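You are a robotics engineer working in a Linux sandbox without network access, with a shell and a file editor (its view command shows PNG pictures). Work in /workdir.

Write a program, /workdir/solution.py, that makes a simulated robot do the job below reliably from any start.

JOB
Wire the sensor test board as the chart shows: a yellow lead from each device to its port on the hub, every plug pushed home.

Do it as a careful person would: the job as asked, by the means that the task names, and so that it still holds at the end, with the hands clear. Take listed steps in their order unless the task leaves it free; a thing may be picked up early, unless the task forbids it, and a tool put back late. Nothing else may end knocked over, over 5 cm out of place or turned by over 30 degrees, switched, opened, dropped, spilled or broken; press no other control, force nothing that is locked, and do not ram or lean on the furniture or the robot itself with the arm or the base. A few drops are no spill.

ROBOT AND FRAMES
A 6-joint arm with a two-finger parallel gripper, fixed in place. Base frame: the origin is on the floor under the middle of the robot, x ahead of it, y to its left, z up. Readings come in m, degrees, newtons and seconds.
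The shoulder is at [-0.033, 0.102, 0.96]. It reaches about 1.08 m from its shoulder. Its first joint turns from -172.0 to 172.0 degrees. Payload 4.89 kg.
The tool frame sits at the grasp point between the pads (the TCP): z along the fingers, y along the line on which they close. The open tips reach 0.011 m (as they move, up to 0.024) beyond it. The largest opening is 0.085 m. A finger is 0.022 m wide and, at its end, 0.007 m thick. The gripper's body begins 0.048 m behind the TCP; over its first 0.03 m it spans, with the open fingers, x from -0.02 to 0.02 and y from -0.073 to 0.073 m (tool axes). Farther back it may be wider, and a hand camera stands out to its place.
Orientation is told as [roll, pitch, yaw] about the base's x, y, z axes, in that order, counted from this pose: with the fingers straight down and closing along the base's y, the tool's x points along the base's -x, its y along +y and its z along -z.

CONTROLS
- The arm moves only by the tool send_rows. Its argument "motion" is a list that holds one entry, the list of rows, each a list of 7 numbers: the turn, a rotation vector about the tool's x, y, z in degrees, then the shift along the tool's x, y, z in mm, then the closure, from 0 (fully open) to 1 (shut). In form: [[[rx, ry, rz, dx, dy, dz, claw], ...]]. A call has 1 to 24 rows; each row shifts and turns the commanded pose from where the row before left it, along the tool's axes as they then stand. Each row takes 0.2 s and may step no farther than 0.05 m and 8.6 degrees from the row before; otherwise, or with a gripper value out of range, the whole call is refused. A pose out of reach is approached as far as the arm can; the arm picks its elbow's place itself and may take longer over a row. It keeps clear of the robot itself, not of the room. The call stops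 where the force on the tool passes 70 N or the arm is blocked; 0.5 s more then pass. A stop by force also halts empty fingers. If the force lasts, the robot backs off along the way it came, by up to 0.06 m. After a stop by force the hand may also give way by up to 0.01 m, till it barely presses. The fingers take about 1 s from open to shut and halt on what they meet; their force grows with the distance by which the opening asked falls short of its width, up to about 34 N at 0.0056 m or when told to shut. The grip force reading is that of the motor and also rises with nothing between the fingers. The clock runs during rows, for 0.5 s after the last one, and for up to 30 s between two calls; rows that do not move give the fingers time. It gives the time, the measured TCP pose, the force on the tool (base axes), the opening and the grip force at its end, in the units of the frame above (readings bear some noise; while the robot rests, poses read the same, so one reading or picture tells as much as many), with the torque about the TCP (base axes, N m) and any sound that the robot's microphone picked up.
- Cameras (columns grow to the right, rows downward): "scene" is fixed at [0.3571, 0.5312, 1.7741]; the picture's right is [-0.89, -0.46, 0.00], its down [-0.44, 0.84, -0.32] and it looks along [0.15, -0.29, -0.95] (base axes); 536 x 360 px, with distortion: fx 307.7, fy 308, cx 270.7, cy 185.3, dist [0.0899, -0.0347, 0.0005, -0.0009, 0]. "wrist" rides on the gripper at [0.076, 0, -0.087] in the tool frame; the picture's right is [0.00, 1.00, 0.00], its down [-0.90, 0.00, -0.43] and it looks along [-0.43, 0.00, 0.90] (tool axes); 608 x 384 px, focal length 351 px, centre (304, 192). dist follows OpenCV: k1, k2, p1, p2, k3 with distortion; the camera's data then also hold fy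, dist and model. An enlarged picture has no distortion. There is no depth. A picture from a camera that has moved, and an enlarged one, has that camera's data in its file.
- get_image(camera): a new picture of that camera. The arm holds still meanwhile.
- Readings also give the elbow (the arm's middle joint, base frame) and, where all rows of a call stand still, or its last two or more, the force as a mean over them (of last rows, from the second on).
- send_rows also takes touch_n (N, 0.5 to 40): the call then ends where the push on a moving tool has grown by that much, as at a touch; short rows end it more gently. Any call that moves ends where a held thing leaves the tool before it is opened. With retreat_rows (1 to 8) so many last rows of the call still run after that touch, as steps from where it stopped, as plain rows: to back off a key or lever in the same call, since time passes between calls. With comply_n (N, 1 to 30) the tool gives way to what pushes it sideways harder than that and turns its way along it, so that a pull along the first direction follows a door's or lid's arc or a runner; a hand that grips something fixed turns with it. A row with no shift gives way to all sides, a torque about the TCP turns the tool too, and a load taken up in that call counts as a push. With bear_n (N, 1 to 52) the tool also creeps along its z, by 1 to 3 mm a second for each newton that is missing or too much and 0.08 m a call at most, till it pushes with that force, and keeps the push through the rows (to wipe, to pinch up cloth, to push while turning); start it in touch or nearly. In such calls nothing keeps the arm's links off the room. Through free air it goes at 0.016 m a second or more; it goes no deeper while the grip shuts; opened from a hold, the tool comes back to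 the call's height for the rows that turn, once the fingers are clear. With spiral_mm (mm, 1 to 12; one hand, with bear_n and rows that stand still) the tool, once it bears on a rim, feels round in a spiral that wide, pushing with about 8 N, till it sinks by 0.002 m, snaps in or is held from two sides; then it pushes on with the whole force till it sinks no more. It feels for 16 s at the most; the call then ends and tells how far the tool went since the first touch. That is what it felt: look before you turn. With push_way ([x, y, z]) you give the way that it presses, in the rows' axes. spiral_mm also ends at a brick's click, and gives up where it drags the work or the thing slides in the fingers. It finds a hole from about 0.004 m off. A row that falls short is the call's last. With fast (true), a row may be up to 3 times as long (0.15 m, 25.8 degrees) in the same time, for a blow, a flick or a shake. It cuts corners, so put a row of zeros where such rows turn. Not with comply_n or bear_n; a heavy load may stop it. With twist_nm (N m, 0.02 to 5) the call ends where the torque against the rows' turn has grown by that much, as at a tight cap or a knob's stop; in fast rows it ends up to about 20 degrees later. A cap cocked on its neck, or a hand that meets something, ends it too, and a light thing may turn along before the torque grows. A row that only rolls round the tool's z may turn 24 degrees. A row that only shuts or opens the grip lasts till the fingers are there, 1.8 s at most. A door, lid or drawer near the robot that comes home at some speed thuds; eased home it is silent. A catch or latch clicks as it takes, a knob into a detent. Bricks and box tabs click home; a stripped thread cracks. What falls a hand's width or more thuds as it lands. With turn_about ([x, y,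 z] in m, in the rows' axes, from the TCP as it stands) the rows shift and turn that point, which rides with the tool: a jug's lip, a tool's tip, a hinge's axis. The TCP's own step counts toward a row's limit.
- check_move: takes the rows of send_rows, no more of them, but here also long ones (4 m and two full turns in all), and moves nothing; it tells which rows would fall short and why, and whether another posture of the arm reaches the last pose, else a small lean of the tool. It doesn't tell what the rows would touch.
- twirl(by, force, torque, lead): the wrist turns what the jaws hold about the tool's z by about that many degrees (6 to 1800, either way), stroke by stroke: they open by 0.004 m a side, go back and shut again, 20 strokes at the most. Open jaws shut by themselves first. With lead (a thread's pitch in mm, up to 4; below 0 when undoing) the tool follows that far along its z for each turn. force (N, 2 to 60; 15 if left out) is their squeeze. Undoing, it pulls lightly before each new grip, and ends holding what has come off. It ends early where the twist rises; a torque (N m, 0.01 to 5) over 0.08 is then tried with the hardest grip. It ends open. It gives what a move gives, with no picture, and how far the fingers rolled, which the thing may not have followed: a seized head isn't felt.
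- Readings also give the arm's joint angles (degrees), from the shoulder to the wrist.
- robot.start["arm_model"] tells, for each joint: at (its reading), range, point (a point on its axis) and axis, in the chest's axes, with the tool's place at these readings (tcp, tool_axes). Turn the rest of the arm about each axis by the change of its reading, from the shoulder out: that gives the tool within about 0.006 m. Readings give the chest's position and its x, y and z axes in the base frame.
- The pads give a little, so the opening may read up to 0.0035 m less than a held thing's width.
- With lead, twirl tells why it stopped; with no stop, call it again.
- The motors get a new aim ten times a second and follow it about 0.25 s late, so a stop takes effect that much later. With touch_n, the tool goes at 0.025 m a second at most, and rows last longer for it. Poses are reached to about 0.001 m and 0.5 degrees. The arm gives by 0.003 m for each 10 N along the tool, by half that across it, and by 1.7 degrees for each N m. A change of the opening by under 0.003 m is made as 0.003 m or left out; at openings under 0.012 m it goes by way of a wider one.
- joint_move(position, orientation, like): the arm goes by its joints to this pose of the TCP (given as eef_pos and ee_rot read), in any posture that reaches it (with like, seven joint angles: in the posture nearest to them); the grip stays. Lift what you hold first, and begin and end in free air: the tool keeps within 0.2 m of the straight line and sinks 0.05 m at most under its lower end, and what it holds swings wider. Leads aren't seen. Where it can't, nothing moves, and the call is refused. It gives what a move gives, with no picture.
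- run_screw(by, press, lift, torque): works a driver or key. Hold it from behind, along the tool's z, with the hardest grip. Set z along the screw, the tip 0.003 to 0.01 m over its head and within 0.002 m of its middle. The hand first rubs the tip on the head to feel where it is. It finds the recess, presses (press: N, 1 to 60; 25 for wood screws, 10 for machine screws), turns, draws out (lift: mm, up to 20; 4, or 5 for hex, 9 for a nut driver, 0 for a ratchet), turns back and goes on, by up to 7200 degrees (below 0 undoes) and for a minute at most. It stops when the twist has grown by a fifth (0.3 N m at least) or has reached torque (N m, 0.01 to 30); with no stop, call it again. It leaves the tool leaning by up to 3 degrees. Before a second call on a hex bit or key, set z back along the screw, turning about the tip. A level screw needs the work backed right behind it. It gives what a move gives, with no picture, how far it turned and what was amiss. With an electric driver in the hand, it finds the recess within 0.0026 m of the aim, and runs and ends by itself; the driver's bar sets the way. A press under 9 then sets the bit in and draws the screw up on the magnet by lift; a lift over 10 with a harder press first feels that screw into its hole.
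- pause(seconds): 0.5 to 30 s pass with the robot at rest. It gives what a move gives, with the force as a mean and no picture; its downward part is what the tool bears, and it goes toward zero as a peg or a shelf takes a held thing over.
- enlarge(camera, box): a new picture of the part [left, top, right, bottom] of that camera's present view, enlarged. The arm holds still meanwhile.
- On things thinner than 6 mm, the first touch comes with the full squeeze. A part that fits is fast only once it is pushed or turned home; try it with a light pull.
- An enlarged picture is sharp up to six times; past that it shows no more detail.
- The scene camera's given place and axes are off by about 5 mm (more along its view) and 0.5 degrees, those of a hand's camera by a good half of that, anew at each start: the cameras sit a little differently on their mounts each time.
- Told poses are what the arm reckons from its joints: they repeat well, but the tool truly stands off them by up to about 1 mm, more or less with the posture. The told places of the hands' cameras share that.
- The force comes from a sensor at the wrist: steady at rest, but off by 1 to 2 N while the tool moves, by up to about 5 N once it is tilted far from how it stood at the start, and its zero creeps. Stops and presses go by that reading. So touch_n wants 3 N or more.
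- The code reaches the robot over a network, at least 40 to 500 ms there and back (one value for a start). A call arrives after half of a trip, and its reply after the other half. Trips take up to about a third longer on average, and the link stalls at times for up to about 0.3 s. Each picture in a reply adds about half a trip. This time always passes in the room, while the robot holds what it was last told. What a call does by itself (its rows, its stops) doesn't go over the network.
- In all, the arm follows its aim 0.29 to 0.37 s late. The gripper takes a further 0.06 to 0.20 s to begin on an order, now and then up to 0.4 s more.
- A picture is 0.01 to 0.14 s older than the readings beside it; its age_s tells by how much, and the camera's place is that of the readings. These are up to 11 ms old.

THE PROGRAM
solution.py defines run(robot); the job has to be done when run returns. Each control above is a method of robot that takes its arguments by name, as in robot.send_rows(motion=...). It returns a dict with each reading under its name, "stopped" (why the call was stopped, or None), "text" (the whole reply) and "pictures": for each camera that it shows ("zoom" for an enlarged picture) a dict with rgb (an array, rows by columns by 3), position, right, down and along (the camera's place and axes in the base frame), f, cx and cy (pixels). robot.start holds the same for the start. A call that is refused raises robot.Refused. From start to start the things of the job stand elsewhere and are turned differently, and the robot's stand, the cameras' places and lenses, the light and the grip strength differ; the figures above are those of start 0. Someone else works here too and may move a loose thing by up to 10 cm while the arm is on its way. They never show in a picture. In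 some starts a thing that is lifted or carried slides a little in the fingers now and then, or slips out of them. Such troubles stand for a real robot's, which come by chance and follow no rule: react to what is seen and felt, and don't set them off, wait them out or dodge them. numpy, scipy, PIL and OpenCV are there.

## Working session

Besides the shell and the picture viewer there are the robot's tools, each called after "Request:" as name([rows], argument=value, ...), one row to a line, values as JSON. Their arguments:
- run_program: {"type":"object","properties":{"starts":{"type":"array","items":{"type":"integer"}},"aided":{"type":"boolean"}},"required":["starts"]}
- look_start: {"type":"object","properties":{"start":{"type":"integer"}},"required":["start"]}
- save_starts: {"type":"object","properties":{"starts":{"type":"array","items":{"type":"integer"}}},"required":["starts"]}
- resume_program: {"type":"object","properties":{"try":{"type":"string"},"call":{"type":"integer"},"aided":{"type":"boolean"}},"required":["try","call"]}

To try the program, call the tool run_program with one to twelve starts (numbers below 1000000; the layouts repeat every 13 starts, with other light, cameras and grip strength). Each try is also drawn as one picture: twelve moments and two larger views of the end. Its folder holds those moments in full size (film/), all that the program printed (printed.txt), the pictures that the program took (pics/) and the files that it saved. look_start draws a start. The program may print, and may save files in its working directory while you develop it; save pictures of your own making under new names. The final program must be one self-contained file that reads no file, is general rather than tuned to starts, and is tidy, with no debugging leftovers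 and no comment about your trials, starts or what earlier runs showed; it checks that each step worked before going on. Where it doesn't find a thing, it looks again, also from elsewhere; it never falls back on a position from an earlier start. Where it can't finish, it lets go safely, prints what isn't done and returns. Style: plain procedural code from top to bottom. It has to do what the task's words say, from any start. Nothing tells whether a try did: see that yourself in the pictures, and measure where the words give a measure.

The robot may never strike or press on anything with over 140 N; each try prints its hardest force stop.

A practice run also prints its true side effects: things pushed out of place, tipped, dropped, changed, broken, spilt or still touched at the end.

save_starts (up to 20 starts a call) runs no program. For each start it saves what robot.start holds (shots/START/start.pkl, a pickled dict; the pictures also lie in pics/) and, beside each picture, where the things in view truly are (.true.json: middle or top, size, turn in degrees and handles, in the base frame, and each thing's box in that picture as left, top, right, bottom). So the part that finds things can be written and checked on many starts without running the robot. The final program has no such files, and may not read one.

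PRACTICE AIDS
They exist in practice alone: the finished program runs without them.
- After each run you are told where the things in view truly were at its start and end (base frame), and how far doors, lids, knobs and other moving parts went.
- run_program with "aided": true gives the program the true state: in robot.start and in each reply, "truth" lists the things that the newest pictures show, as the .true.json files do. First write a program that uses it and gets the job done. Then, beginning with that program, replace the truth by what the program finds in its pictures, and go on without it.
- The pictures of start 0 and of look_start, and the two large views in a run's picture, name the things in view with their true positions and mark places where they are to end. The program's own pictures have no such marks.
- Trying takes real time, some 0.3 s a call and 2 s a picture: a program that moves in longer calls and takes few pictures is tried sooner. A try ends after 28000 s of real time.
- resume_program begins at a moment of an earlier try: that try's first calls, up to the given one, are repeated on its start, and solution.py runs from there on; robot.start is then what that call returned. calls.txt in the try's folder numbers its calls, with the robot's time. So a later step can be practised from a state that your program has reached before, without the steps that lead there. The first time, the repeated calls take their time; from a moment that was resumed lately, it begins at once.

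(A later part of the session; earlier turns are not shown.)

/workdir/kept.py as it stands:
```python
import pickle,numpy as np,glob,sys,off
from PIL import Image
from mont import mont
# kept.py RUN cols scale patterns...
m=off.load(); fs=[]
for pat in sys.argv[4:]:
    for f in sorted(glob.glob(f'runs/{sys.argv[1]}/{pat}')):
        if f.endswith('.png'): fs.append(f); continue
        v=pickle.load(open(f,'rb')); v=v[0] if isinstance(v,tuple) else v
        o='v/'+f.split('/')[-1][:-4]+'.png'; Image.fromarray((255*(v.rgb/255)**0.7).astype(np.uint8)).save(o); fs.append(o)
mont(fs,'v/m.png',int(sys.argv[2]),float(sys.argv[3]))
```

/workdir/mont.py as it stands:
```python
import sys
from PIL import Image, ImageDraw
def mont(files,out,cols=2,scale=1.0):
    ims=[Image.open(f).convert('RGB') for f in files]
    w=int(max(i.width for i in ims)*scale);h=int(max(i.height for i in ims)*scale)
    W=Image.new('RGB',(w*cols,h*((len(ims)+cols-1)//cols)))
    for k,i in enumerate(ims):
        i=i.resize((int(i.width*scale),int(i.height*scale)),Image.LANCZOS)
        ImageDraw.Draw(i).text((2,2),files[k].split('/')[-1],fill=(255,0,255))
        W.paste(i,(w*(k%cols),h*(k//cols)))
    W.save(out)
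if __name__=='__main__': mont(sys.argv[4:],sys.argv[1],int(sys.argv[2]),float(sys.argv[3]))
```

View /workdir/v/m.png

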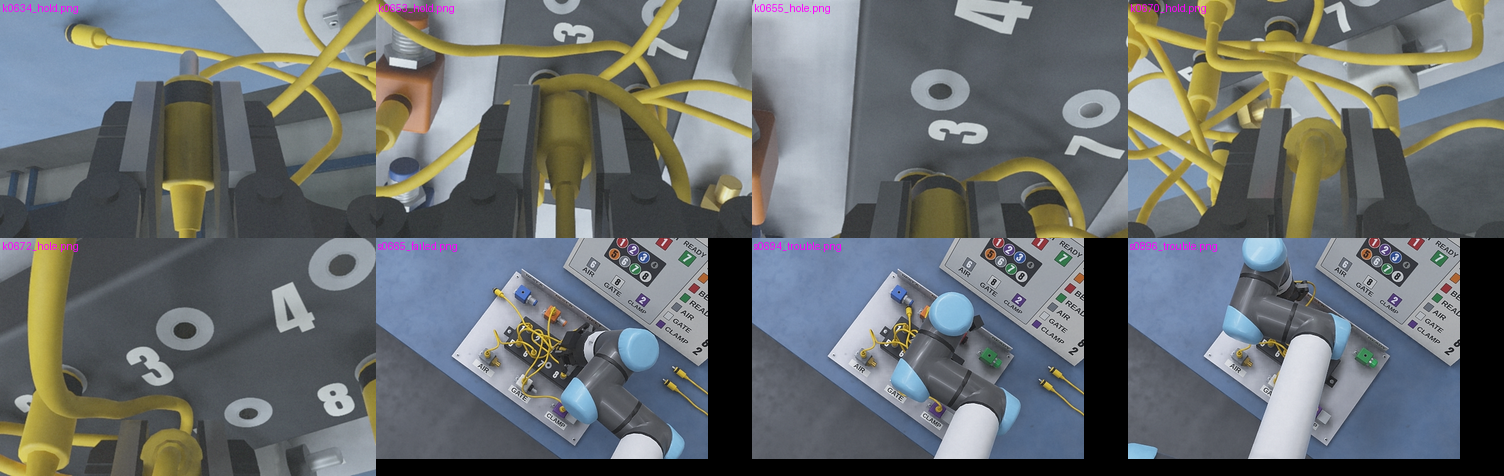

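```bash
cd /workdir; sh(){ awk -v a=$2 -v b=$3 '{t=substr($1,2)+0} t>=a && t<=b' runs/$1/log.txt | grep -vE "recheck|drift|=====" | cut -c1-150; echo; }; sh 022_start2 575 770; sh 022_start3 430 495; sh 022_start5 160 205;  sh 022_start5 510 552; sh 022_start3 630 715
```

```text
[577] found [(2, 22, -3, -97, 0, 0.97)]
[577] grip slant 52 [ 75.  37. -13.] [ 0.023  0.215 -0.031] [-0.12 -0.99 -0.  ]
[586] closed 0.0136 31.8 [-1.5, 1.5, -0.4]
[604] insert NEST A 1.61 [-80. -52.   0.]
[607] hold [ 0.8 -1.  -4. ] [-1.01  0.6   0.43]
[609] hole 0.42 [ 0.4 -2.2  0. ]
[613] touch [-0.5 -0.2 10.6] 
[619] SPIRAL [-1.4  0.   1. ] stopped in row 3: it sank and bears again, or is h 
[621] pushed 22 [-1.2  0.9  0.4] 
[624] pushed 31 [-0.7  0.8 -2.3] 
[626] insert NEST A 0.87 [140. -48.   0.]
[635] hold [-5.7 -1.  -2. ] [-0.92  0.65  0.57]
[638] hole 0.8 [-2.2  1.8  0. ]
[642] touch [-0.6 -0.9  5. ] 
[644] pushed 22 [-0.1 -1.2  4. ] 
[646] pushed 31 [ 0.2 -0.8  2.2] 
[653] regrip 0.0072 [-0.2, 0.2, -0.4]
[656] SHOULDER snap 0.0555
[662] regrip 0.0136 [-0.6, -0.2, -0.1]
[664] HEARD pop
[664] pulled pop 
[664] insert 3 0.28 [100.   0.   0.]
[667] hold [-0.5  0.   0. ] [-0.79  0.61 -0.11]
[669] hole -0.12 [-1.2 -2.2  0. ]
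[673] touch [-0.8 -0.8  3.9] 
[675] pushed 22 [-0.8 -0.7  3. ] 
[678] pushed 31 [-0.7 -0.8  0.2] 
[680] insert 3 0.79 [50.  0.  0.]
[683] hold [-1.5 -1.   0. ] [-1.01  0.75  0.07]
[686] hole 0.65 [0.2 0.  0. ]
[690] touch [-0.2 -0.4  2.6] 
[692] pushed 22 [-0.1 -0.4  1.2] 
[695] pushed 31 [ 0.3  0.5 -0.6] 
[701] regrip 0.0076 [-0.3, 0.8, -0.7]
[704] SHOULDER  0.0568
[709] regrip 0.0136 [-0.2, 0.4, -0.2]
[711] insert 3 0.94 [150.   0.   0.]
[716] hold [-0.2  0.  -2. ] [-0.6   0.78 -0.01]
[718] hole 0.24 [-2.2 -2.2  0. ]
[722] touch [-1.  -0.8  5.9] 
[724] pushed 22 [-1.1 -0.8  1.7] snap
[740] found [(13, 19, -2, 59, 28, 0.81)]
[746] found []
[746] TROUBLE no plug is where one was expected
[756] found [(13, 19, -3, 59, 28, 0.8)]
[761] found [(14, 19, -3, 57, 30, 0.86)]
[766] found []
[766] TROUBLE the lead's free plug was not found

[435] closed 0.0139 34.7 [2.0, -0.6, -0.5]
[451] insert AIR 0.28 [ 20. -52.   0.]
[453] hold [ 1. -1. -6.] [-0.91  0.57  0.47]
[455] hole 0.84 [0.4 0.  0. ]
[458] touch [-0.5  0.2 10.4] 
[472] SPIRAL [-9.7  0.3  0.7] stopped in row 3: it sank and bears again, or is h 
[474] pushed 22 [-10.4   0.2  -0.3] 
[476] pushed 31 [-9.1  0.6 -1.4] 
[478] insert AIR 0.41 [ 70. -46.   0.]
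[481] hold [-2.7 -1.  24. ] [-0.93  0.83 -0.11]
[484] hole 0.18 [ 2.2 -2.2  0. ]
[486] touch [-1.   0.7 11.7] 
[493] SPIRAL [0.4 3.3 2.9] stopped in row 3: it sank and bears again, or is h snap

[160] found [(-1, 27, -3, -94, 0, 0.98), (2, 28, -3, -97, 0, 0.97)]
[160] grip slant 52 [82. 38. -6.] [-0.01   0.272 -0.031] [-0.08 -1.   -0.  ]
[170] closed 0.0139 37.9 [-1.4, 1.5, -0.9]
[187] insert 5 0.55 [ 30. -52.   0.]
[189] hold [ 1. -1. -6.] [-0.93  0.62  0.54]
[191] hole 0.8 [1.4 0.4 0. ]
[195] touch [1.9 0.1 9.5] 
[199] SPIRAL [ 1.  -0.3  0.8] stopped in row 3: it sank and bears again, or is h snap

[512] closed 0.0139 37.7 [-1.3, 1.4, -0.8]
[530] insert AIR 0.28 [ 20. -52.   0.]
[532] hold [ 1.5 -1.  10. ] [-0.88  0.68  0.41]
[535] hole 0.54 [2.2 1.4 0. ]
[539] touch [ 0.  -0.8  8.2] 
[545] SPIRAL [-2.5 -1.8  1.3] stopped in row 3: it sank and bears again, or is h 
[547] pushed 22 [-2.1 -1.8  1.8] 
[550] pushed 31 [-1.7 -1.9 -2.9] 

[632] insert NEST A 0.35 [150. -35.   0.]
[634] hold [0. 0. 0.] [-1.1   0.73  0.76]
[636] hole 0.87 [-0.8  0.4  0. ]
[639] touch [0.3 0.7 4.7] 
[642] pushed 22 [0.9 0.1 0.3] snap
[648] regrip 0.0139 [2.1, 1.1, 0.7]
[650] HEARD pop
[650] pulled pop 
[650] insert 3 0.28 [100.   0.   0.]
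[653] hold [ 5.5  2.  24. ] [-0.8   0.33 -0.12]
[655] hole 0.96 [0.2 0.6 0. ]
[659] touch [-0.3 -0.1  1.6] 
[662] pushed 22 [-0.1 -0.1 -1.5] 
[665] pushed 31 [ 2.4 -3.3 -9.1] 
[666] insert 3 0.54 [150. -24.   0.]
[670] hold [-2.2  0.   0. ] [-0.11  0.02 -0.06]
[672] hole 0.97 [-0.2 -0.2  0. ]
[676] touch [ 0.2  1.  -6.1] 
[678] pushed 22 [ 0.7  0.9 -6.2] 
[680] pushed 31 [ 1.3  0.4 -6.3] 
[686] regrip 0.0 [0.6, 0.1, -0.7]
[689] SHOULDER  0.0336
[694] regrip 0.0 [0.7, 0.0, -0.7]
[694] TROUBLE the plug fell out of its socket
[710] found []
```

```bash
cd /workdir; python3 kept.py 022_start2 4 0.62 'k06[0-9]*hol*' 's07[4-6]*' 'k09[3-6]*hole*'
```

```text
(no output)
```

View /workdir/v/m.png

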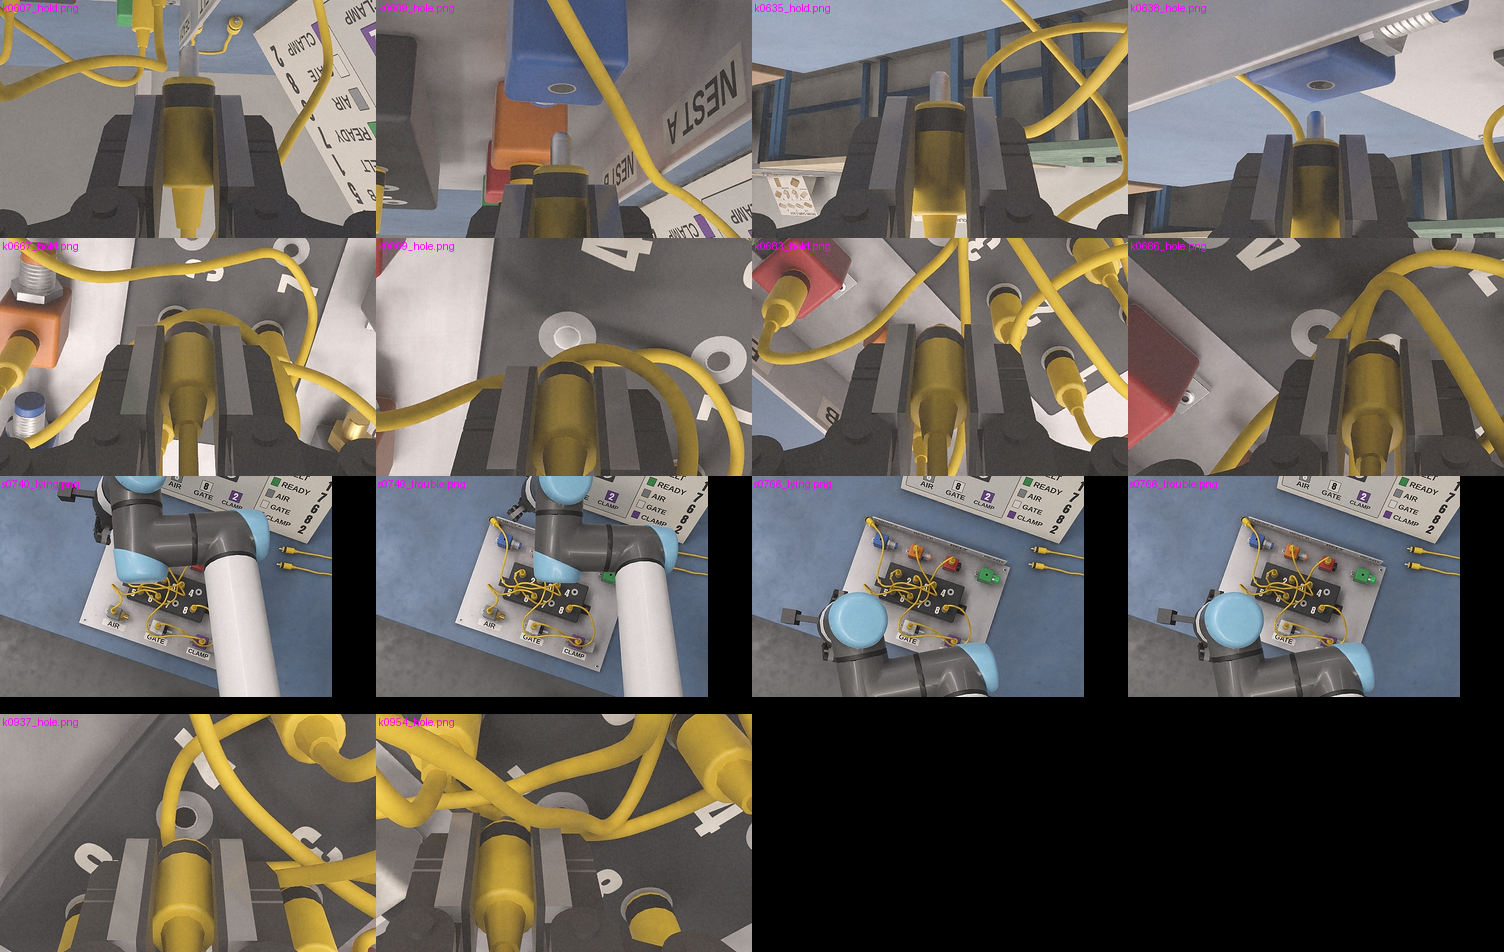

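```bash
cd /workdir && wc -l src/*.py && cat src/a_base.py src/b_move.py src/b_plan.py
```

```text
   81 src/a_base.py
   46 src/b_move.py
  145 src/b_plan.py
  252 src/c_see.py
  141 src/d_plug.py
  149 src/e_plan.py
  264 src/f_grip.py
  151 src/g_job.py
   34 src/z_main.py
   20 src/z_probe.py
   25 src/z_test1.py
   22 src/z_test2.py
   23 src/z_test3.py
   35 src/zz_debug.py
 1388 total
"""Wire the sensor test board: one yellow lead from each device to its port on the hub."""
from itertools import combinations, product
from types import SimpleNamespace

import cv2
import numpy as np
from scipy import ndimage
from scipy.optimize import least_squares, linear_sum_assignment
from scipy.spatial.transform import Rotation

UP = np.array([0.0, 0.0, 1.0])

# The board, in its own frame: x to the back, y to the left, origin amid the hub at socket level.
PORTS = {n + 1: (0.022 if n < 4 else -0.022, 0.066 - 0.044 * (n % 4)) for n in range(8)}
DEVICES = {"NEST A": (0.09, 0.135), "NEST B": (0.09, 0.045), "BELT": (0.09, -0.045),
           "READY": (0.09, -0.135), "AIR": (-0.09, 0.11), "GATE": (-0.09, 0.0),
           "CLAMP": (-0.09, -0.11)}
SOCKETS = {**PORTS, **DEVICES}
SOCKET_HEIGHT, SEAT = 0.0382, -0.0012
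PLATE_HEIGHT = 0.004

# The chart: its size, its lean, the hub drawing on it and the colours that stand for the devices.
CHART_SIZE = (0.42, 0.30)
CHART_LEAN = np.radians(30)
DRAWING_AT = (0.139, 0.138)
DRAWING_SIZE = (0.129, 0.078)
COLOURS = {"NEST A": (0.25, 0.48, 0.92), "NEST B": (1.05, 0.58, 0.2), "BELT": (0.98, 0.25, 0.28),
           "READY": (0.27, 0.76, 0.4), "AIR": (0.66, 0.68, 0.72), "GATE": (1.08, 1.08, 1.08),
           "CLAMP": (0.56, 0.31, 0.76), None: (0.28, 0.28, 0.3)}

# A plug, along its axis from the face that meets the socket.
PIN, BAND, BODY, TAIL = 0.009, (0.0025, 0.0071), 0.0273, 0.039
RADIUS = 0.0071
EDGES = (0.0022, 0.0082, 0.028)
CORD = 0.30

# The hand.
LENS = np.array([0.0765, 0.0, -0.0868])
LENS_AXES = np.array([[0, 1, 0], [-0.9028, 0, -0.4301], [-0.4301, 0, 0.9028]]).T
FINGER_TIP, FINGER_HALF = 0.0235, 0.011
PICTURE = (608, 384)
JAWS = 0.026
HOVER = 0.085
TRIES = 6

S = SimpleNamespace()


class Trouble(Exception):
    """A step did not work."""


# ---------------------------------------------------------------- geometry

def unit(v):
    v = np.asarray(v, float)
    return v / np.maximum(np.linalg.norm(v, axis=-1, keepdims=True), 1e-12)


def spin(angle):
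    c, s = np.cos(angle), np.sin(angle)
    return np.array([[c, -s, 0], [s, c, 0], [0, 0, 1]])


def attitude(yaw, pitch, roll=0.0):
    """Tool axes as columns; a positive pitch lifts the camera's side of the hand."""
    return Rotation.from_euler("xyz", [roll, pitch, yaw], degrees=True).as_matrix() * [-1, 1, -1]


def on_board(x, y, z=0.0):
    return S.origin + spin(S.yaw) @ [x, y, z]


def to_board(points):
    return (np.asarray(points) - S.origin) @ spin(S.yaw)


def socket_at(name):
    return on_board(*SOCKETS[name])


# ---------------------------------------------------------------- moving

def note(reply):
    """Take over the readings of a reply, and keep what was heard."""
    S.reply = reply
    S.at = np.array(reply["eef_pos"], float)
    roll, pitch, yaw = reply["ee_rot"]
    S.axes = attitude(yaw, pitch, roll)
    S.heard += str(reply.get("heard") or "")
    log("HEARD", reply["heard"]) if reply.get("heard") and reply["heard"] != "snap" else None
    S.popped |= "pop" in str(reply.get("heard"))
    S.halt = reply["stopped"] or ("out of reach" if "out of reach" in reply["text"] else "")
    if S.halt:
        S.aim = (S.at, S.axes)


def glide(poses, step=0.035, turn=8.0, **options):
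    """Go through the poses on straight lines; tells whether the end was reached."""
    rows = []
    at, axes = S.aim
    for goal, goal_axes in poses:
        twist = Rotation.from_matrix(axes.T @ goal_axes).as_rotvec()
        n = int(np.ceil(max(np.linalg.norm(goal - at) / step, np.degrees(np.linalg.norm(twist)) / turn, 1e-6)))
        for k in range(n):
            now = axes @ Rotation.from_rotvec(twist * k / n).as_matrix()
            rows.append([float(v) for v in (*np.degrees(twist / n), *((goal - at) @ now * 1000 / n), S.claw)])
        at, axes = goal, goal_axes
    calls = -(-len(rows) // 24)
    for part in np.array_split(np.array(rows), calls):
        note(S.robot.send_rows(motion=[part.tolist()], **options))
        if S.halt:
            log("STOPPED", S.halt[:70], S.reply["contact_force"]) if options.get("touch_n", 0) < 10 or "reach" in S.halt else None
            return False
    S.aim = (at, axes)
    return True


def set_grip(width):
    S.claw = float(np.clip(1 - width / 0.085, 0, 1))
    note(S.robot.send_rows(motion=[[[0, 0, 0, 0, 0, 0, S.claw]]]))


def holding():
    return S.claw == 1 and 0.009 < S.reply["grip_width"] < 0.0175


# ---------------------------------------------------------------- keeping clear

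def dot(a, b):
    return np.sum(a * b, axis=-1)


def arm_at(at, axes):
    """For tool poses: balls along the wrist and forearm, the wrist's roll, and whether the arm gets there."""
    base = S.chest + [0.06, 0, 0]
    z = axes[..., 2]
    wrist = at - 0.242 * z - base
    radius = np.maximum(np.hypot(wrist[..., 0], wrist[..., 1]), 0.135)
    swing = np.arctan2(wrist[..., 1], wrist[..., 0]) - np.arcsin(0.134 / radius)
    ahead = np.stack([np.cos(swing), np.sin(swing), 0 * swing], -1)
    left = np.cross(UP, ahead)
    link = unit(np.cross(z, left))
    knuckle = wrist - 0.1 * link
    reach = np.hypot(dot(knuckle, ahead), knuckle[..., 2])
    bend = np.arccos(np.clip((reach ** 2 - 0.425 ** 2 - 0.392 ** 2) / (2 * 0.425 * 0.392), -1, 1))
    lean = np.arctan2(dot(knuckle, ahead), knuckle[..., 2]) - np.arctan2(0.392 * np.sin(bend), 0.425 + 0.392 * np.cos(bend))
    elbow = 0.425 * (np.sin(lean)[..., None] * ahead + np.cos(lean)[..., None] * UP)
    end = knuckle - 0.127 * left
    roll = np.degrees(np.arctan2(dot(np.cross(axes[..., 0], link), z), -dot(link, axes[..., 0])))
    fits = (reach < 0.806) & (reach > 0.22) & (radius > 0.24) & (np.abs(dot(z, left)) < 0.95) & (np.abs(roll) < 168)
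    balls = [wrist - 0.015 * z, (wrist + knuckle) / 2, knuckle - 0.015 * link, (knuckle + end) / 2, end - 0.015 * left]
    balls += [end + (elbow - end) * t for t in (0.15, 0.3, 0.45, 0.6)]
    return np.stack(balls, -2) + base, roll, fits


def hand_balls(width):
    """The hand as balls (x, y, z, radius) in the tool frame; the finger tips come first."""
    half = width / 2
    balls = [(x, side * (half + y), FINGER_TIP - 0.002, 0.002)
             for x in (-0.009, 0, 0.009) for y in (0.002, 0.005) for side in (-1, 1)]
    balls += [(x, side * (half + y), z, r) for side in (-1, 1) for x in (-0.006, 0.006)
              for y, z, r in ((0.005, 0.011, 0.006), (0.007, 0.0, 0.008), (0.008, -0.012, 0.009))]
    balls += [(0, side * y, z, r) for side in (-1, 1)
              for y, z, r in ((half + 0.012, -0.025, 0.016), (0.038, -0.042, 0.02), (0.052, -0.06, 0.021), (0.02, -0.06, 0.024))]
    balls += [(0, 0, z, 0.045) for z in (-0.1, -0.135, -0.17, -0.205)]
    balls += [(-0.046, y, z, 0.016) for y in (-0.01, 0.01) for z in (-0.085, -0.11)]
    return np.array(balls + [(0.079, 0, -0.094, 0.024), (0.052, 0, -0.105, 0.012)])


def box_distance(points, centre, half):
    over = np.abs(points - centre) - half
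    return np.linalg.norm(np.maximum(over, 0), axis=-1) + np.minimum(over.max(-1), 0)


def rod_distance(points, one, other):
    along = np.clip(dot(points - one, other - one) / dot(other - one, other - one), 0, 1)
    return np.linalg.norm(points - one - along[..., None] * (other - one), axis=-1)


def room_at(points, plugs=()):
    """Distance of points from the table, the board, the chart and the plugs."""
    if S.origin is None:
        return points[..., 2] - S.table - 0.1
    local = to_board(points)
    low = -SOCKET_HEIGHT
    gaps = [local[..., 2] - low, box_distance(local, (0, 0, low), (0.14, 0.19, PLATE_HEIGHT)),
            box_distance(local, (0, 0, low), (0.046, 0.097, -low)),
            box_distance(local, (0.135, 0, low), (0.003, 0.19, 0.052))]
    gaps += [box_distance(local, (x, y - 0.009, low), (0.016, 0.025, -low)) for x, y in DEVICES.values()]
    gaps += [rod_distance(points, socket_at(name), socket_at(name) + (TAIL + 0.005) * UP) - RADIUS for name in S.seated]
    gaps += [rod_distance(points, p.face - RADIUS * p.way, p.face - (BODY - 0.003) * p.way) - RADIUS for p in plugs]
    if S.chart:
        corner, yaw = S.chart
        up, right = chart_axes(yaw)
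        frame = np.array([up, right, np.cross(up, right)]).T
        half = np.array([CHART_SIZE[1], CHART_SIZE[0], 0.2]) / 2
        gaps.append(box_distance((points - corner) @ frame, half, half) - 0.015)
    return np.min(gaps, axis=0)


def body_points(at, axes, width):
    """Middles and radii of all balls of the hand and the arm, and whether the arm gets there."""
    hand = hand_balls(width)
    arm, _, fits = arm_at(at, axes)
    points = np.concatenate([at[..., None, :] + hand[:, :3] @ np.swapaxes(axes, -1, -2), arm], -2)
    return points, np.concatenate([hand[:, 3], np.full(arm.shape[-2], 0.058)]), fits


def strain(at, axes, width, plugs=(), slack=0.0):
    """How tight tool poses are: small in the open, infinite where something would be hit or out of reach."""
    points, radii, fits = body_points(at, axes, width)
    gaps = room_at(points, plugs) - radii
    cost = np.exp(-np.maximum(gaps[..., 24:].min(-1), 0) / 0.012)
    return np.where(fits & (gaps[..., :12].min(-1) > -slack) & (gaps[..., 12:].min(-1) > 0), cost, np.inf)


def angles_of(axes, at):
    """Yaw, pitch and roll of a pose, the yaw counted the way that the wrist can go."""
    roll, pitch, yaw = Rotation.from_matrix(axes * [-1, 1, -1]).as_euler("xyz", degrees=True)
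    wrist = at - 0.242 * axes[:, 2] - S.chest
    middle = np.degrees(np.arctan2(wrist[1], wrist[0])) - 12 - arm_at(at, axes)[1]
    return np.array([middle + (yaw - middle + 180) % 360 - 180, pitch, roll])


def route(goal, headroom):
    """Poses from here to a goal: up, across with all parts at headroom over the table, and down."""
    (at, axes), (goal_at, goal_axes) = S.aim, goal
    first, last = angles_of(axes, at), angles_of(goal_axes, goal_at)
    count = int(max(np.abs(last - first).max() / 7.0, np.linalg.norm(goal_at - at) / 0.04)) + 2
    share = np.linspace(0, 1, count)[:, None]
    turns = np.array([attitude(*angles) for angles in first + share * (last - first)])
    places = at + share * (goal_at - at)
    width = 0.085 * (1 - S.claw)
    for _ in range(12):
        points, radii, fits = body_points(places, turns, width)
        lack = np.maximum(S.table + headroom - (points[..., 2] - radii).min(-1), 0)
        tight = (room_at(points) - radii).min(-1) < 0.012
        lack = np.maximum(lack, 0.03 * ndimage.maximum_filter1d(tight, 3))
        far = np.linalg.norm(points[:, -7] - S.chest - [0.06, 0, 0], axis=1) > 0.8
        if lack.max() < 1e-4 and not far.any():
            break
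        places = places + lack[:, None] * UP - 0.015 * far[:, None] * unit((points[:, -7] - S.chest) * [1, 1, 0])
    log("route unfit", fits.astype(int)) if not fits.all() else None
    return [(at + min(places[0, 2] - at[2], 0.06) * UP, axes), *zip(places, turns), goal]


def travel(at, axes, headroom=0.15):
    """Go to a pose through free air."""
    for _ in range(3):
        arrived = glide(route((at, axes), headroom), step=0.03 if S.held else 0.045)
        if S.held and not holding():
            raise Trouble("the plug slipped out of the fingers")
        if arrived:
            return
        if "left the tool" not in S.halt and "out of reach" not in S.halt:
            break
    raise Trouble("the arm was stopped on its way")


def vantage(target, yaw, pitch, distance, row=130, shifts=(0.0,)):
    """Free poses to look from, as near to the asked ones as the arm and the room allow."""
    changes = sorted(product((0, 20, -20, 40, -40, 65, -65, 90, -90, 135, -135), (0, 12, -12, 25), (1, 0.85, 1.2)),
                     key=lambda c: abs(c[0]) + 2.5 * abs(c[1]) + 150 * abs(c[2] - 1))
    for turn, tilt, scale in changes:
        at, axes = viewpoint(target, yaw + turn, pitch + tilt, distance * scale, row)
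        places = at + np.array(shifts)[:, None] * axes[:, 1]
        if strain(places, np.array([axes] * len(places)), 0.085 * (1 - S.claw)).max() < 0.1:
            return [(place, axes) for place in places]
    raise Trouble("there is no free place to look from")
```

```bash
cd /workdir && cat src/c_see.py src/d_plug.py
```

```text
# ---------------------------------------------------------------- pictures

def mounted(view, mount):
    """Place and axes of the camera of a picture, with the mount's error taken out."""
    return view.told_at + view.told_axes @ mount[:3], view.told_axes @ Rotation.from_rotvec(mount[3:]).as_matrix()


def make_view(picture):
    axes = np.array([picture["right"], picture["down"], picture["along"]], float).T
    view = SimpleNamespace(rgb=np.asarray(picture["rgb"], np.float32), f=float(picture["f"]),
                           centre=np.array([picture["cx"], picture["cy"]], float),
                           told_at=np.array(picture["position"], float),
                           told_axes=Rotation.from_matrix(axes).as_matrix())
    view.at, view.axes = mounted(view, S.mount)
    view.tool_axes = view.told_axes @ LENS_AXES.T
    view.tool_at = view.told_at - view.tool_axes @ LENS
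    view.yellow = yellow_of(view.rgb)
    return view


def look(target=None, span=None):
    """A picture from the hand; with a target, enlarged to show about span metres around it."""
    box = [0, 0, *PICTURE]
    if target is not None:
        at, axes = lens_pose(S.at, S.axes)
        q = (target - at) @ axes
        size = np.array(PICTURE) * np.clip(S.focal * span / q[2] / PICTURE[0], 1 / 6, 1)
        corner = np.clip(S.focal * q[:2] / q[2] + (PICTURE - size) / 2, 0, PICTURE - size)
        box = [int(round(v)) for v in (*corner, *(corner + size))]
    view = make_view(S.robot.enlarge(camera="wrist", box=box)["pictures"]["zoom"])
    if np.linalg.norm(S.aim[0] - view.tool_at) > 0.0025:
        log("drift", np.round((S.aim[0] - view.tool_at) * 1000, 1))
    S.aim = (view.tool_at, view.tool_axes)
    return view


def lens_pose(at, axes):
    own = axes @ LENS_AXES
    return at + axes @ LENS + own @ S.mount[:3], own


def viewpoint(target, yaw, pitch, distance, row=130):
    """The tool pose from which the target shows in the middle column at the given row."""
    axes = attitude(yaw, pitch)
    sight = lens_pose(np.zeros(3), axes)[1] @ unit([0, row - PICTURE[1] / 2, S.focal])
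    return target - distance * sight - axes @ LENS, axes


def project(view, points):
    q = (points - view.at) @ view.axes
    return view.centre + view.f * q[..., :2] / np.maximum(q[..., 2:], 1e-3)


def sight_line(view, pixels):
    q = (np.asarray(pixels, float) - view.centre) / view.f
    return unit(np.concatenate([q, np.ones_like(q[..., :1])], -1) @ view.axes.T)


def sample(image, pixels, outside=np.nan):
    """Values of a picture at pixel positions of any shape."""
    flat = np.asarray(pixels, np.float32).reshape(-1, 2) - 0.5
    grid = np.resize(flat, (-(-len(flat) // 1024), 1024, 2))
    values = cv2.remap(image, grid, None, cv2.INTER_LINEAR, borderMode=cv2.BORDER_CONSTANT,
                       borderValue=(outside,) * 4)
    return values.reshape(-1, *image.shape[2:])[:len(flat)].reshape(*np.shape(pixels)[:-1], *image.shape[2:])


def plane_grid(centre, along, across, half, step):
    """Points of a plane: rows go along, columns go across."""
    a, b = (np.arange(-round(h / step), round(h / step) + 1) * step for h in half)
    return centre + a[:, None, None] * along + b[None, :, None] * across


def flatten(view, image, grid):
    values = sample(image, project(view, grid))
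    missing = np.isnan(values)
    return np.where(missing, 0 if missing.all() else np.nanmean(values), values).astype(np.float32)


def best_match(image, pattern):
    """Likeness and place (row, column) of the pattern's middle in the image."""
    rows, cols = np.indices(image.shape)
    never_flat = (image + 4.0 * ((rows + cols) % 2)).astype(np.float32)
    scores = cv2.matchTemplate(never_flat, pattern.astype(np.float32), cv2.TM_CCOEFF_NORMED)
    row, col = np.unravel_index(scores.argmax(), scores.shape)
    return float(scores[row, col]), (row + pattern.shape[0] // 2, col + pattern.shape[1] // 2)


# ---------------------------------------------------------------- the board and the chart

def ring_pattern(distance, soft):
    return np.clip((0.0083 - distance) / soft + 0.5, 0, 1) * np.clip((distance - 0.0032) / soft + 0.5, 0, 1)


def hub_pattern(step):
    """The hub's top: a light ring and a digit for each port."""
    grid = plane_grid(np.zeros(3), np.eye(3)[0], np.eye(3)[1], (0.039, 0.087), step)
    pattern = np.zeros(grid.shape[:2])
    for port in PORTS.values():
        pattern += ring_pattern(np.linalg.norm(grid[..., :2] - port, axis=-1), step)
        pattern += 0.6 * np.all(np.abs(grid[..., :2] - port - [-0.008, 0.017]) < [0.009, 0.005], axis=-1)
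    return pattern


def match_hub(view, near, half, step, heights, yaws):
    """The best place, height and turn of the hub in a picture, with its likeness."""
    grey = cv2.GaussianBlur(view.rgb.mean(2), (0, 0), 0.7)
    pattern = cv2.GaussianBlur(hub_pattern(step), (0, 0), 0.6)
    best = (0.0, near, 0.0)
    for height in heights:
        centre = view.at + (near - view.at) * (height - view.at[2]) / (near[2] - view.at[2])
        for yaw in yaws:
            grid = plane_grid(centre, spin(yaw)[:, 0], spin(yaw)[:, 1], half, step)
            score, place = best_match(flatten(view, grey, grid), pattern)
            if score > best[0]:
                best = (score, grid[place], yaw)
    return best


def find_rings(view):
    """Pixels of the hub's ports in a picture."""
    grey = view.rgb.mean(2)
    step = 0.0002
    patch = plane_grid(np.zeros(3), np.eye(3)[0], np.eye(3)[1], (0.011, 0.011), step)
    pattern = ring_pattern(np.linalg.norm(patch, axis=-1), 0.0008)
    found = {}
    for port in PORTS:
        grid = plane_grid(socket_at(port), np.eye(3)[0], np.eye(3)[1], (0.021, 0.021), step)
        score, place = best_match(flatten(view, grey, grid), pattern)
        if score > 0.7:
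            found[port] = project(view, grid[place])
    return found


def fit_board(sightings):
    """Fit the board's pose and the camera's mount to the ports as seen from several sides."""
    def misses(x):
        out = [x[4:7] / 0.003, x[7:10] / 0.006, x[10:] / 0.0004]
        for k, (view, found) in enumerate(sightings):
            at, axes = mounted(view, x[4:10])
            points = np.array([(*PORTS[p], 0) for p in found]) @ spin(x[3]).T + x[:3]
            q = (points - at - x[10 + 3 * k:13 + 3 * k]) @ axes
            seen = (np.array(list(found.values())) - view.centre) / view.f
            out.append((q[:, :2] - seen * q[:, 2:]).ravel() / 0.00015)
        return np.concatenate(out)

    first = np.concatenate([S.origin, [S.yaw], S.mount, np.zeros(3 * len(sightings))])
    x = least_squares(misses, first, loss="soft_l1", f_scale=2.0, x_scale=0.001).x
    S.origin, S.yaw, S.mount = x[:3], x[3], x[4:10]
    S.table = S.origin[2] - SOCKET_HEIGHT


def spot_board(near):
    """Look down on a place; if the hub shows there, take its pose from that picture."""
    travel(*vantage(near, np.degrees(np.arctan2(near[1], near[0])) / 2, 5, 0.6)[0])
    view = look()
    score, place, yaw = match_hub(view, near, (0.36, 0.5), 0.004, near[2] + np.arange(-0.06, 0.07, 0.03),
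                                  np.radians(np.arange(-180, 180, 5)))
    if score < 0.55:
        return None
    close = look(place, 0.36)
    score, S.origin, S.yaw = match_hub(close, place, (0.075, 0.125), 0.0015,
                                       place[2] + np.arange(-0.09, 0.1, 0.015),
                                       yaw + np.radians(np.arange(-6, 7, 2)))
    found = find_rings(close)
    return (close, found) if len(found) >= 6 else None


def survey_board():
    """Find the board, then measure it and the camera's mount from several sides."""
    scene = S.robot.start["pictures"]["scene"]
    level = S.chest[2] - 0.18
    at, along = np.array(scene["position"]), np.array(scene["along"])
    aimed = at + along * (level - at[2]) / along[2]
    places = [aimed] + [[0.6 * np.cos(a), 0.6 * np.sin(a), level] for a in np.radians([20, -20, 55, -55])]
    for place in places:
        sighting = spot_board(np.array(place))
        if sighting:
            break
    else:
        raise Trouble("the board was not found")
    sightings = [sighting]
    fit_board(sightings)
    for yaw, pitch in ((0, 22), (80, 5), (70, -25), (0, -20), (-70, -25), (-80, 5)):
        travel(*vantage(S.origin, np.degrees(S.yaw) + yaw, pitch, 0.33)[0])
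        view = look(S.origin, 0.3)
        found = find_rings(view)
        if len(found) >= 5:
            sightings.append((view, found))
            fit_board(sightings)
    if len(sightings) < 4:
        raise Trouble("the hub could not be measured")
    rings = [socket_at(port) + 0.006 * spin(angle)[0] for port in PORTS for angle in range(6)]
    white = np.nanmedian([sample(view.rgb, project(view, np.array(rings))) for view, _ in sightings], axis=(0, 1))
    S.balance = white.mean() / white


def chart_axes(yaw):
    """The chart's upward and rightward directions."""
    return spin(yaw) @ [np.sin(CHART_LEAN), 0, np.cos(CHART_LEAN)], spin(yaw) @ [0, -1, 0]


def match_drawing(view, near, half, step, yaws):
    """The best place and turn of the chart's hub drawing in a picture, with its likeness."""
    grey = cv2.GaussianBlur(view.rgb.mean(2), (0, 0), 0.7)
    grid = plane_grid(np.zeros(3), np.eye(3)[0], np.eye(3)[1], np.array(DRAWING_SIZE[::-1]) / 2 + 0.015, step)
    pattern = 1.0 * np.any(np.abs(grid[..., :2]) > np.array(DRAWING_SIZE[::-1]) / 2, axis=-1)
    for port in PORTS:
        pattern += 0.55 * (np.linalg.norm(grid[..., :2] - disc_at(port), axis=-1) < 0.0138)
    best = (0.0, near, 0.0)
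    for depth in np.arange(-4, 5) * step * 8:
        for yaw in yaws:
            grid = plane_grid(near + depth * unit(near - view.at), *chart_axes(yaw), half, step)
            score, place = best_match(flatten(view, grey, grid), pattern)
            if score > best[0]:
                best = (score, grid[place], yaw)
    return best


def disc_at(port):
    return np.array(PORTS[port]) * [0.0187 / 0.022, -0.03 / 0.044]


def read_chart():
    """Find the chart and read each device's port from the colours in its hub drawing."""
    height = S.table + 0.003 + DRAWING_AT[1] * np.cos(CHART_LEAN)
    for side, pitch in ((0.03, -25), (0.2, -30), (-0.15, -30), (0.03, -15)):
        near = on_board(0.31, side, height - S.origin[2])
        travel(*vantage(near, np.degrees(S.yaw), pitch, 0.5, 150)[0])
        score, place, yaw = match_drawing(look(), near, (0.2, 0.32), 0.003, S.yaw + np.radians(np.arange(-30, 31, 6)))
        if score < 0.6:
            continue
        view = look(place, 0.25)
        score, place, yaw = match_drawing(view, place, (0.07, 0.095), 0.001, yaw + np.radians(np.arange(-8, 9, 2)))
        up, right = chart_axes(yaw)

        def colour(spots):
            return np.nanmedian(sample(view.rgb, project(view, place + np.array(spots) @ [up, right])), axis=0)

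        paper = colour([(a, b) for a in (-0.048, 0.048) for b in np.linspace(-0.06, 0.06, 9)])
        beside_digit = [(a, b) for a in (-0.003, 0, 0.003) for b in (-0.0102, -0.009, 0.009, 0.0102)]
        seen = np.array([colour(disc_at(port) + beside_digit) / paper for port in PORTS])
        cost = np.linalg.norm(seen[:, None] - np.array(list(COLOURS.values())), axis=2)
        ports, names = linear_sum_assignment(np.nan_to_num(cost, nan=9.0))
        log("chart", round(score, 2), np.round(place, 3), round(np.degrees(yaw)), np.round(cost[ports, names], 2))
        if score > 0.7 and cost[ports, names].max() < 0.4:
            place = view.at + (place - view.at) * (height - view.at[2]) / (place[2] - view.at[2])
            S.chart = (place - DRAWING_AT[0] * right - DRAWING_AT[1] * up, yaw)
            return {list(COLOURS)[n]: list(PORTS)[p] for p, n in zip(ports, names) if list(COLOURS)[n]}
    raise Trouble("the chart could not be read")


# ---------------------------------------------------------------- finding plugs

def yellow_of(rgb):
    """How yellow each pixel is, from 0 to 1."""
    red, green, blue = np.moveaxis(cv2.GaussianBlur(rgb, (0, 0), 0.7) * S.balance, -1, 0)
    strength = (np.minimum(red, 1.15 * green) - blue) / (np.maximum(red, green) + 20)
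    hue = (green + 3) / (red + 3)
    return (np.clip((strength - 0.12) / 0.2, 0, 1) * np.clip((hue - 0.68) / 0.07, 0, 1)
            * np.clip((1.25 - hue) / 0.1, 0, 1)).astype(np.float32)


def draw_plug(eye, rays, face, way, soft):
    """What rays from an eye meet of a plug: shares of its yellow, of its black band and of the air beside it."""
    def edge(distance):
        return 1 / (1 + np.exp(np.clip(-2.5 * distance / soft, -30, 30)))

    def chord(radius):
        half = np.sqrt(np.maximum(radius ** 2 - miss ** 2, 0)) * slant / across
        return depth + half, depth - np.abs(half), depth + np.abs(half)

    def solid(radius, start, stop):
        _, near, far = chord(radius)
        return edge(radius - miss) * edge((far - start) * across) * edge((stop - near) * across)

    off = eye - face
    slant = way @ rays.T
    across = np.sqrt(np.maximum(1 - slant ** 2, 1e-3))
    height = dot(off, way)[..., None]
    reach = (height * slant - off @ rays.T) / across ** 2
    miss = np.sqrt(np.maximum(dot(off, off)[..., None] - height ** 2 - (reach * across) ** 2, 1e-12))
    depth = -height - reach * slant
    entry = chord(RADIUS)[0]
    body = solid(RADIUS, 0, BODY)
    sleeve = solid(np.interp(depth, [BODY, TAIL], [0.0051, 0.0032]), BODY - 0.002, TAIL)
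    band = edge(RADIUS - miss) * edge((entry - BAND[0]) * across) * edge((BAND[1] - entry) * across)
    pin = solid(0.0025, -PIN, 0) * (slant < 0)
    beside = solid(RADIUS + 0.005, 0.003, BODY - 0.003) * (1 - solid(RADIUS + 0.002, -0.01, TAIL + 0.01))
    return np.maximum(body - band, sleeve) * (1 - pin), band, beside


def patch_of(view, middle, step):
    """Rays round a point's image and the yellow that they see; None if the picture does not show the point."""
    sight = unit(middle - view.at)
    side = unit(np.cross(sight, view.axes[:, 1]))
    grid = plane_grid(middle, side, np.cross(sight, side), (0.027, 0.027), step).reshape(-1, 3)
    grid = grid[np.linalg.norm(grid - middle, axis=1) < 0.027]
    seen = sample(view.yellow, project(view, grid))
    known = np.isfinite(seen)
    if known.mean() < 0.85 or sight @ view.axes[:, 2] < 0:
        return None
    return view.at, unit(grid[known] - view.at), seen[known]


def likeness(patches, face, way, soft):
    """How well plugs agree with the patches: about 1 for a true one."""
    scores = []
    for eye, rays, seen in patches:
        yellow, band, beside = draw_plug(eye, rays, face, way, soft)
        shares = [(part ** 3 @ seen + 0.3) / ((part ** 3).sum(-1) + 1) for part in (yellow, band, beside)]
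        scores.append(shares[0] - 0.6 * shares[1] - 0.5 * shares[2])
    return np.mean(scores, axis=0)


def direction(heading, dip):
    return np.stack([np.cos(dip) * np.cos(heading), np.cos(dip) * np.sin(heading), -np.sin(dip) + 0 * heading], -1)


def fit_plug(views, face, way):
    """Refine a plug's pose; with one view only it is taken to lie flat at the given height."""
    patches = [p for p in (patch_of(view, face - 0.017 * way, 0.0007) for view in views) if p]
    if not patches:
        return None
    flat = len(patches) == 1
    side = unit(np.cross(UP, way) + 1e-9)
    moves = np.array([way, side] if flat else [way, side, np.cross(way, side)])

    def pose(x):
        new_way = unit(way + x[len(moves):] @ moves[1:] / 0.015)
        return face + x[:len(moves)] @ moves + 0.017 * (new_way - way), new_way

    def misses(x, soft):
        return np.concatenate([draw_plug(eye, rays, *pose(x), soft)[0] - seen for eye, rays, seen in patches] + [x * 50])

    x = np.zeros(2 * len(moves) - 1)
    for soft in (0.0015, 0.0006):
        x = least_squares(lambda mm: misses(mm / 1000, soft), x * 1000 + 0.01, diff_step=None, max_nfev=15, xtol=1e-3).x / 1000
    face, way = pose(x)
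    if abs(way[2]) < 0.09 and abs((face - 0.017 * way)[2] - S.table - RADIUS) < 0.0015:
        way = unit(way * [1, 1, 0])
        face = np.array([*face[:2], S.table + RADIUS])
    return SimpleNamespace(face=face, way=way, middle=face - 0.017 * way, views=len(patches),
                           score=float(likeness(patches, face, way, 0.0006)))


def thick_spots(view):
    """Rays to the places of a picture where the yellow is thicker than a cord."""
    scale = view.f * max(-view.axes[2, 2], 0.5) / max(view.at[2] - S.table - 0.02, 0.08)
    thick = cv2.GaussianBlur(view.yellow, (0, 0), 0.004 * scale)
    peaks = (thick > 0.6) & (thick == cv2.dilate(thick, np.ones((int(0.012 * scale) | 1,) * 2, np.uint8)))
    labels, count = ndimage.label(peaks)
    pixels = np.reshape(ndimage.center_of_mass(peaks, labels, range(1, count + 1)), (-1, 2))
    return sight_line(view, pixels[:, ::-1] + 0.5)


def distinct(plugs):
    """The plugs without their doubles, best first."""
    plugs = sorted(plugs, key=lambda p: -p.score)
    return [p for k, p in enumerate(plugs) if all(np.linalg.norm(p.middle - q.middle) > 0.011 for q in plugs[:k])]


def find_plugs(views):
    """The plugs that the views show, best first. One view finds only those that lie flat."""
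    spots = [thick_spots(view) for view in views]
    middles = []
    if len(views) == 1:
        for ray in spots[0]:
            place = views[0].at + ray * (S.table + RADIUS - views[0].at[2]) / ray[2]
            on_plate = np.all(np.abs(to_board(place)[:2]) < (0.14, 0.19))
            middles.append(place + on_plate * PLATE_HEIGHT * ray / ray[2])
    for (one, rays), (other, other_rays) in combinations(zip(views, spots), 2):
        for a, b in product(rays, other_rays):
            (s, t), *_ = np.linalg.lstsq(np.array([a, -b]).T, other.at - one.at, rcond=None)
            p, q = one.at + s * a, other.at + t * b
            if np.linalg.norm(p - q) < 0.006 and -0.005 < p[2] - S.table < 0.16:
                middles.append((p + q) / 2)
    dips = [0] if len(views) == 1 else np.radians([-50, -25, 0, 25, 50, 70, 89])
    ways = np.concatenate([direction(np.linspace(0, 2 * np.pi, int(24 * np.cos(dip)) + 1, endpoint=False), dip) for dip in dips])
    plugs = []
    for middle in middles:
        patches = [p for p in (patch_of(view, middle, 0.0016) for view in views) if p]
        if len(patches) < min(len(views), 2) or any(np.linalg.norm(p.middle - middle) < 0.006 for p in plugs):
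            continue
        tried = np.tile(ways, (3, 1))
        faces = middle + tried * np.repeat([0.016, 0.019, 0.022], len(ways))[:, None]
        scores = likeness(patches, faces, tried, 0.0012)
        plug = fit_plug(views, faces[scores.argmax()], tried[scores.argmax()]) if scores.max() > 0.35 else None
        if plug and plug.score > 0.55:
            plugs.append(plug)
    return distinct(plugs)
```

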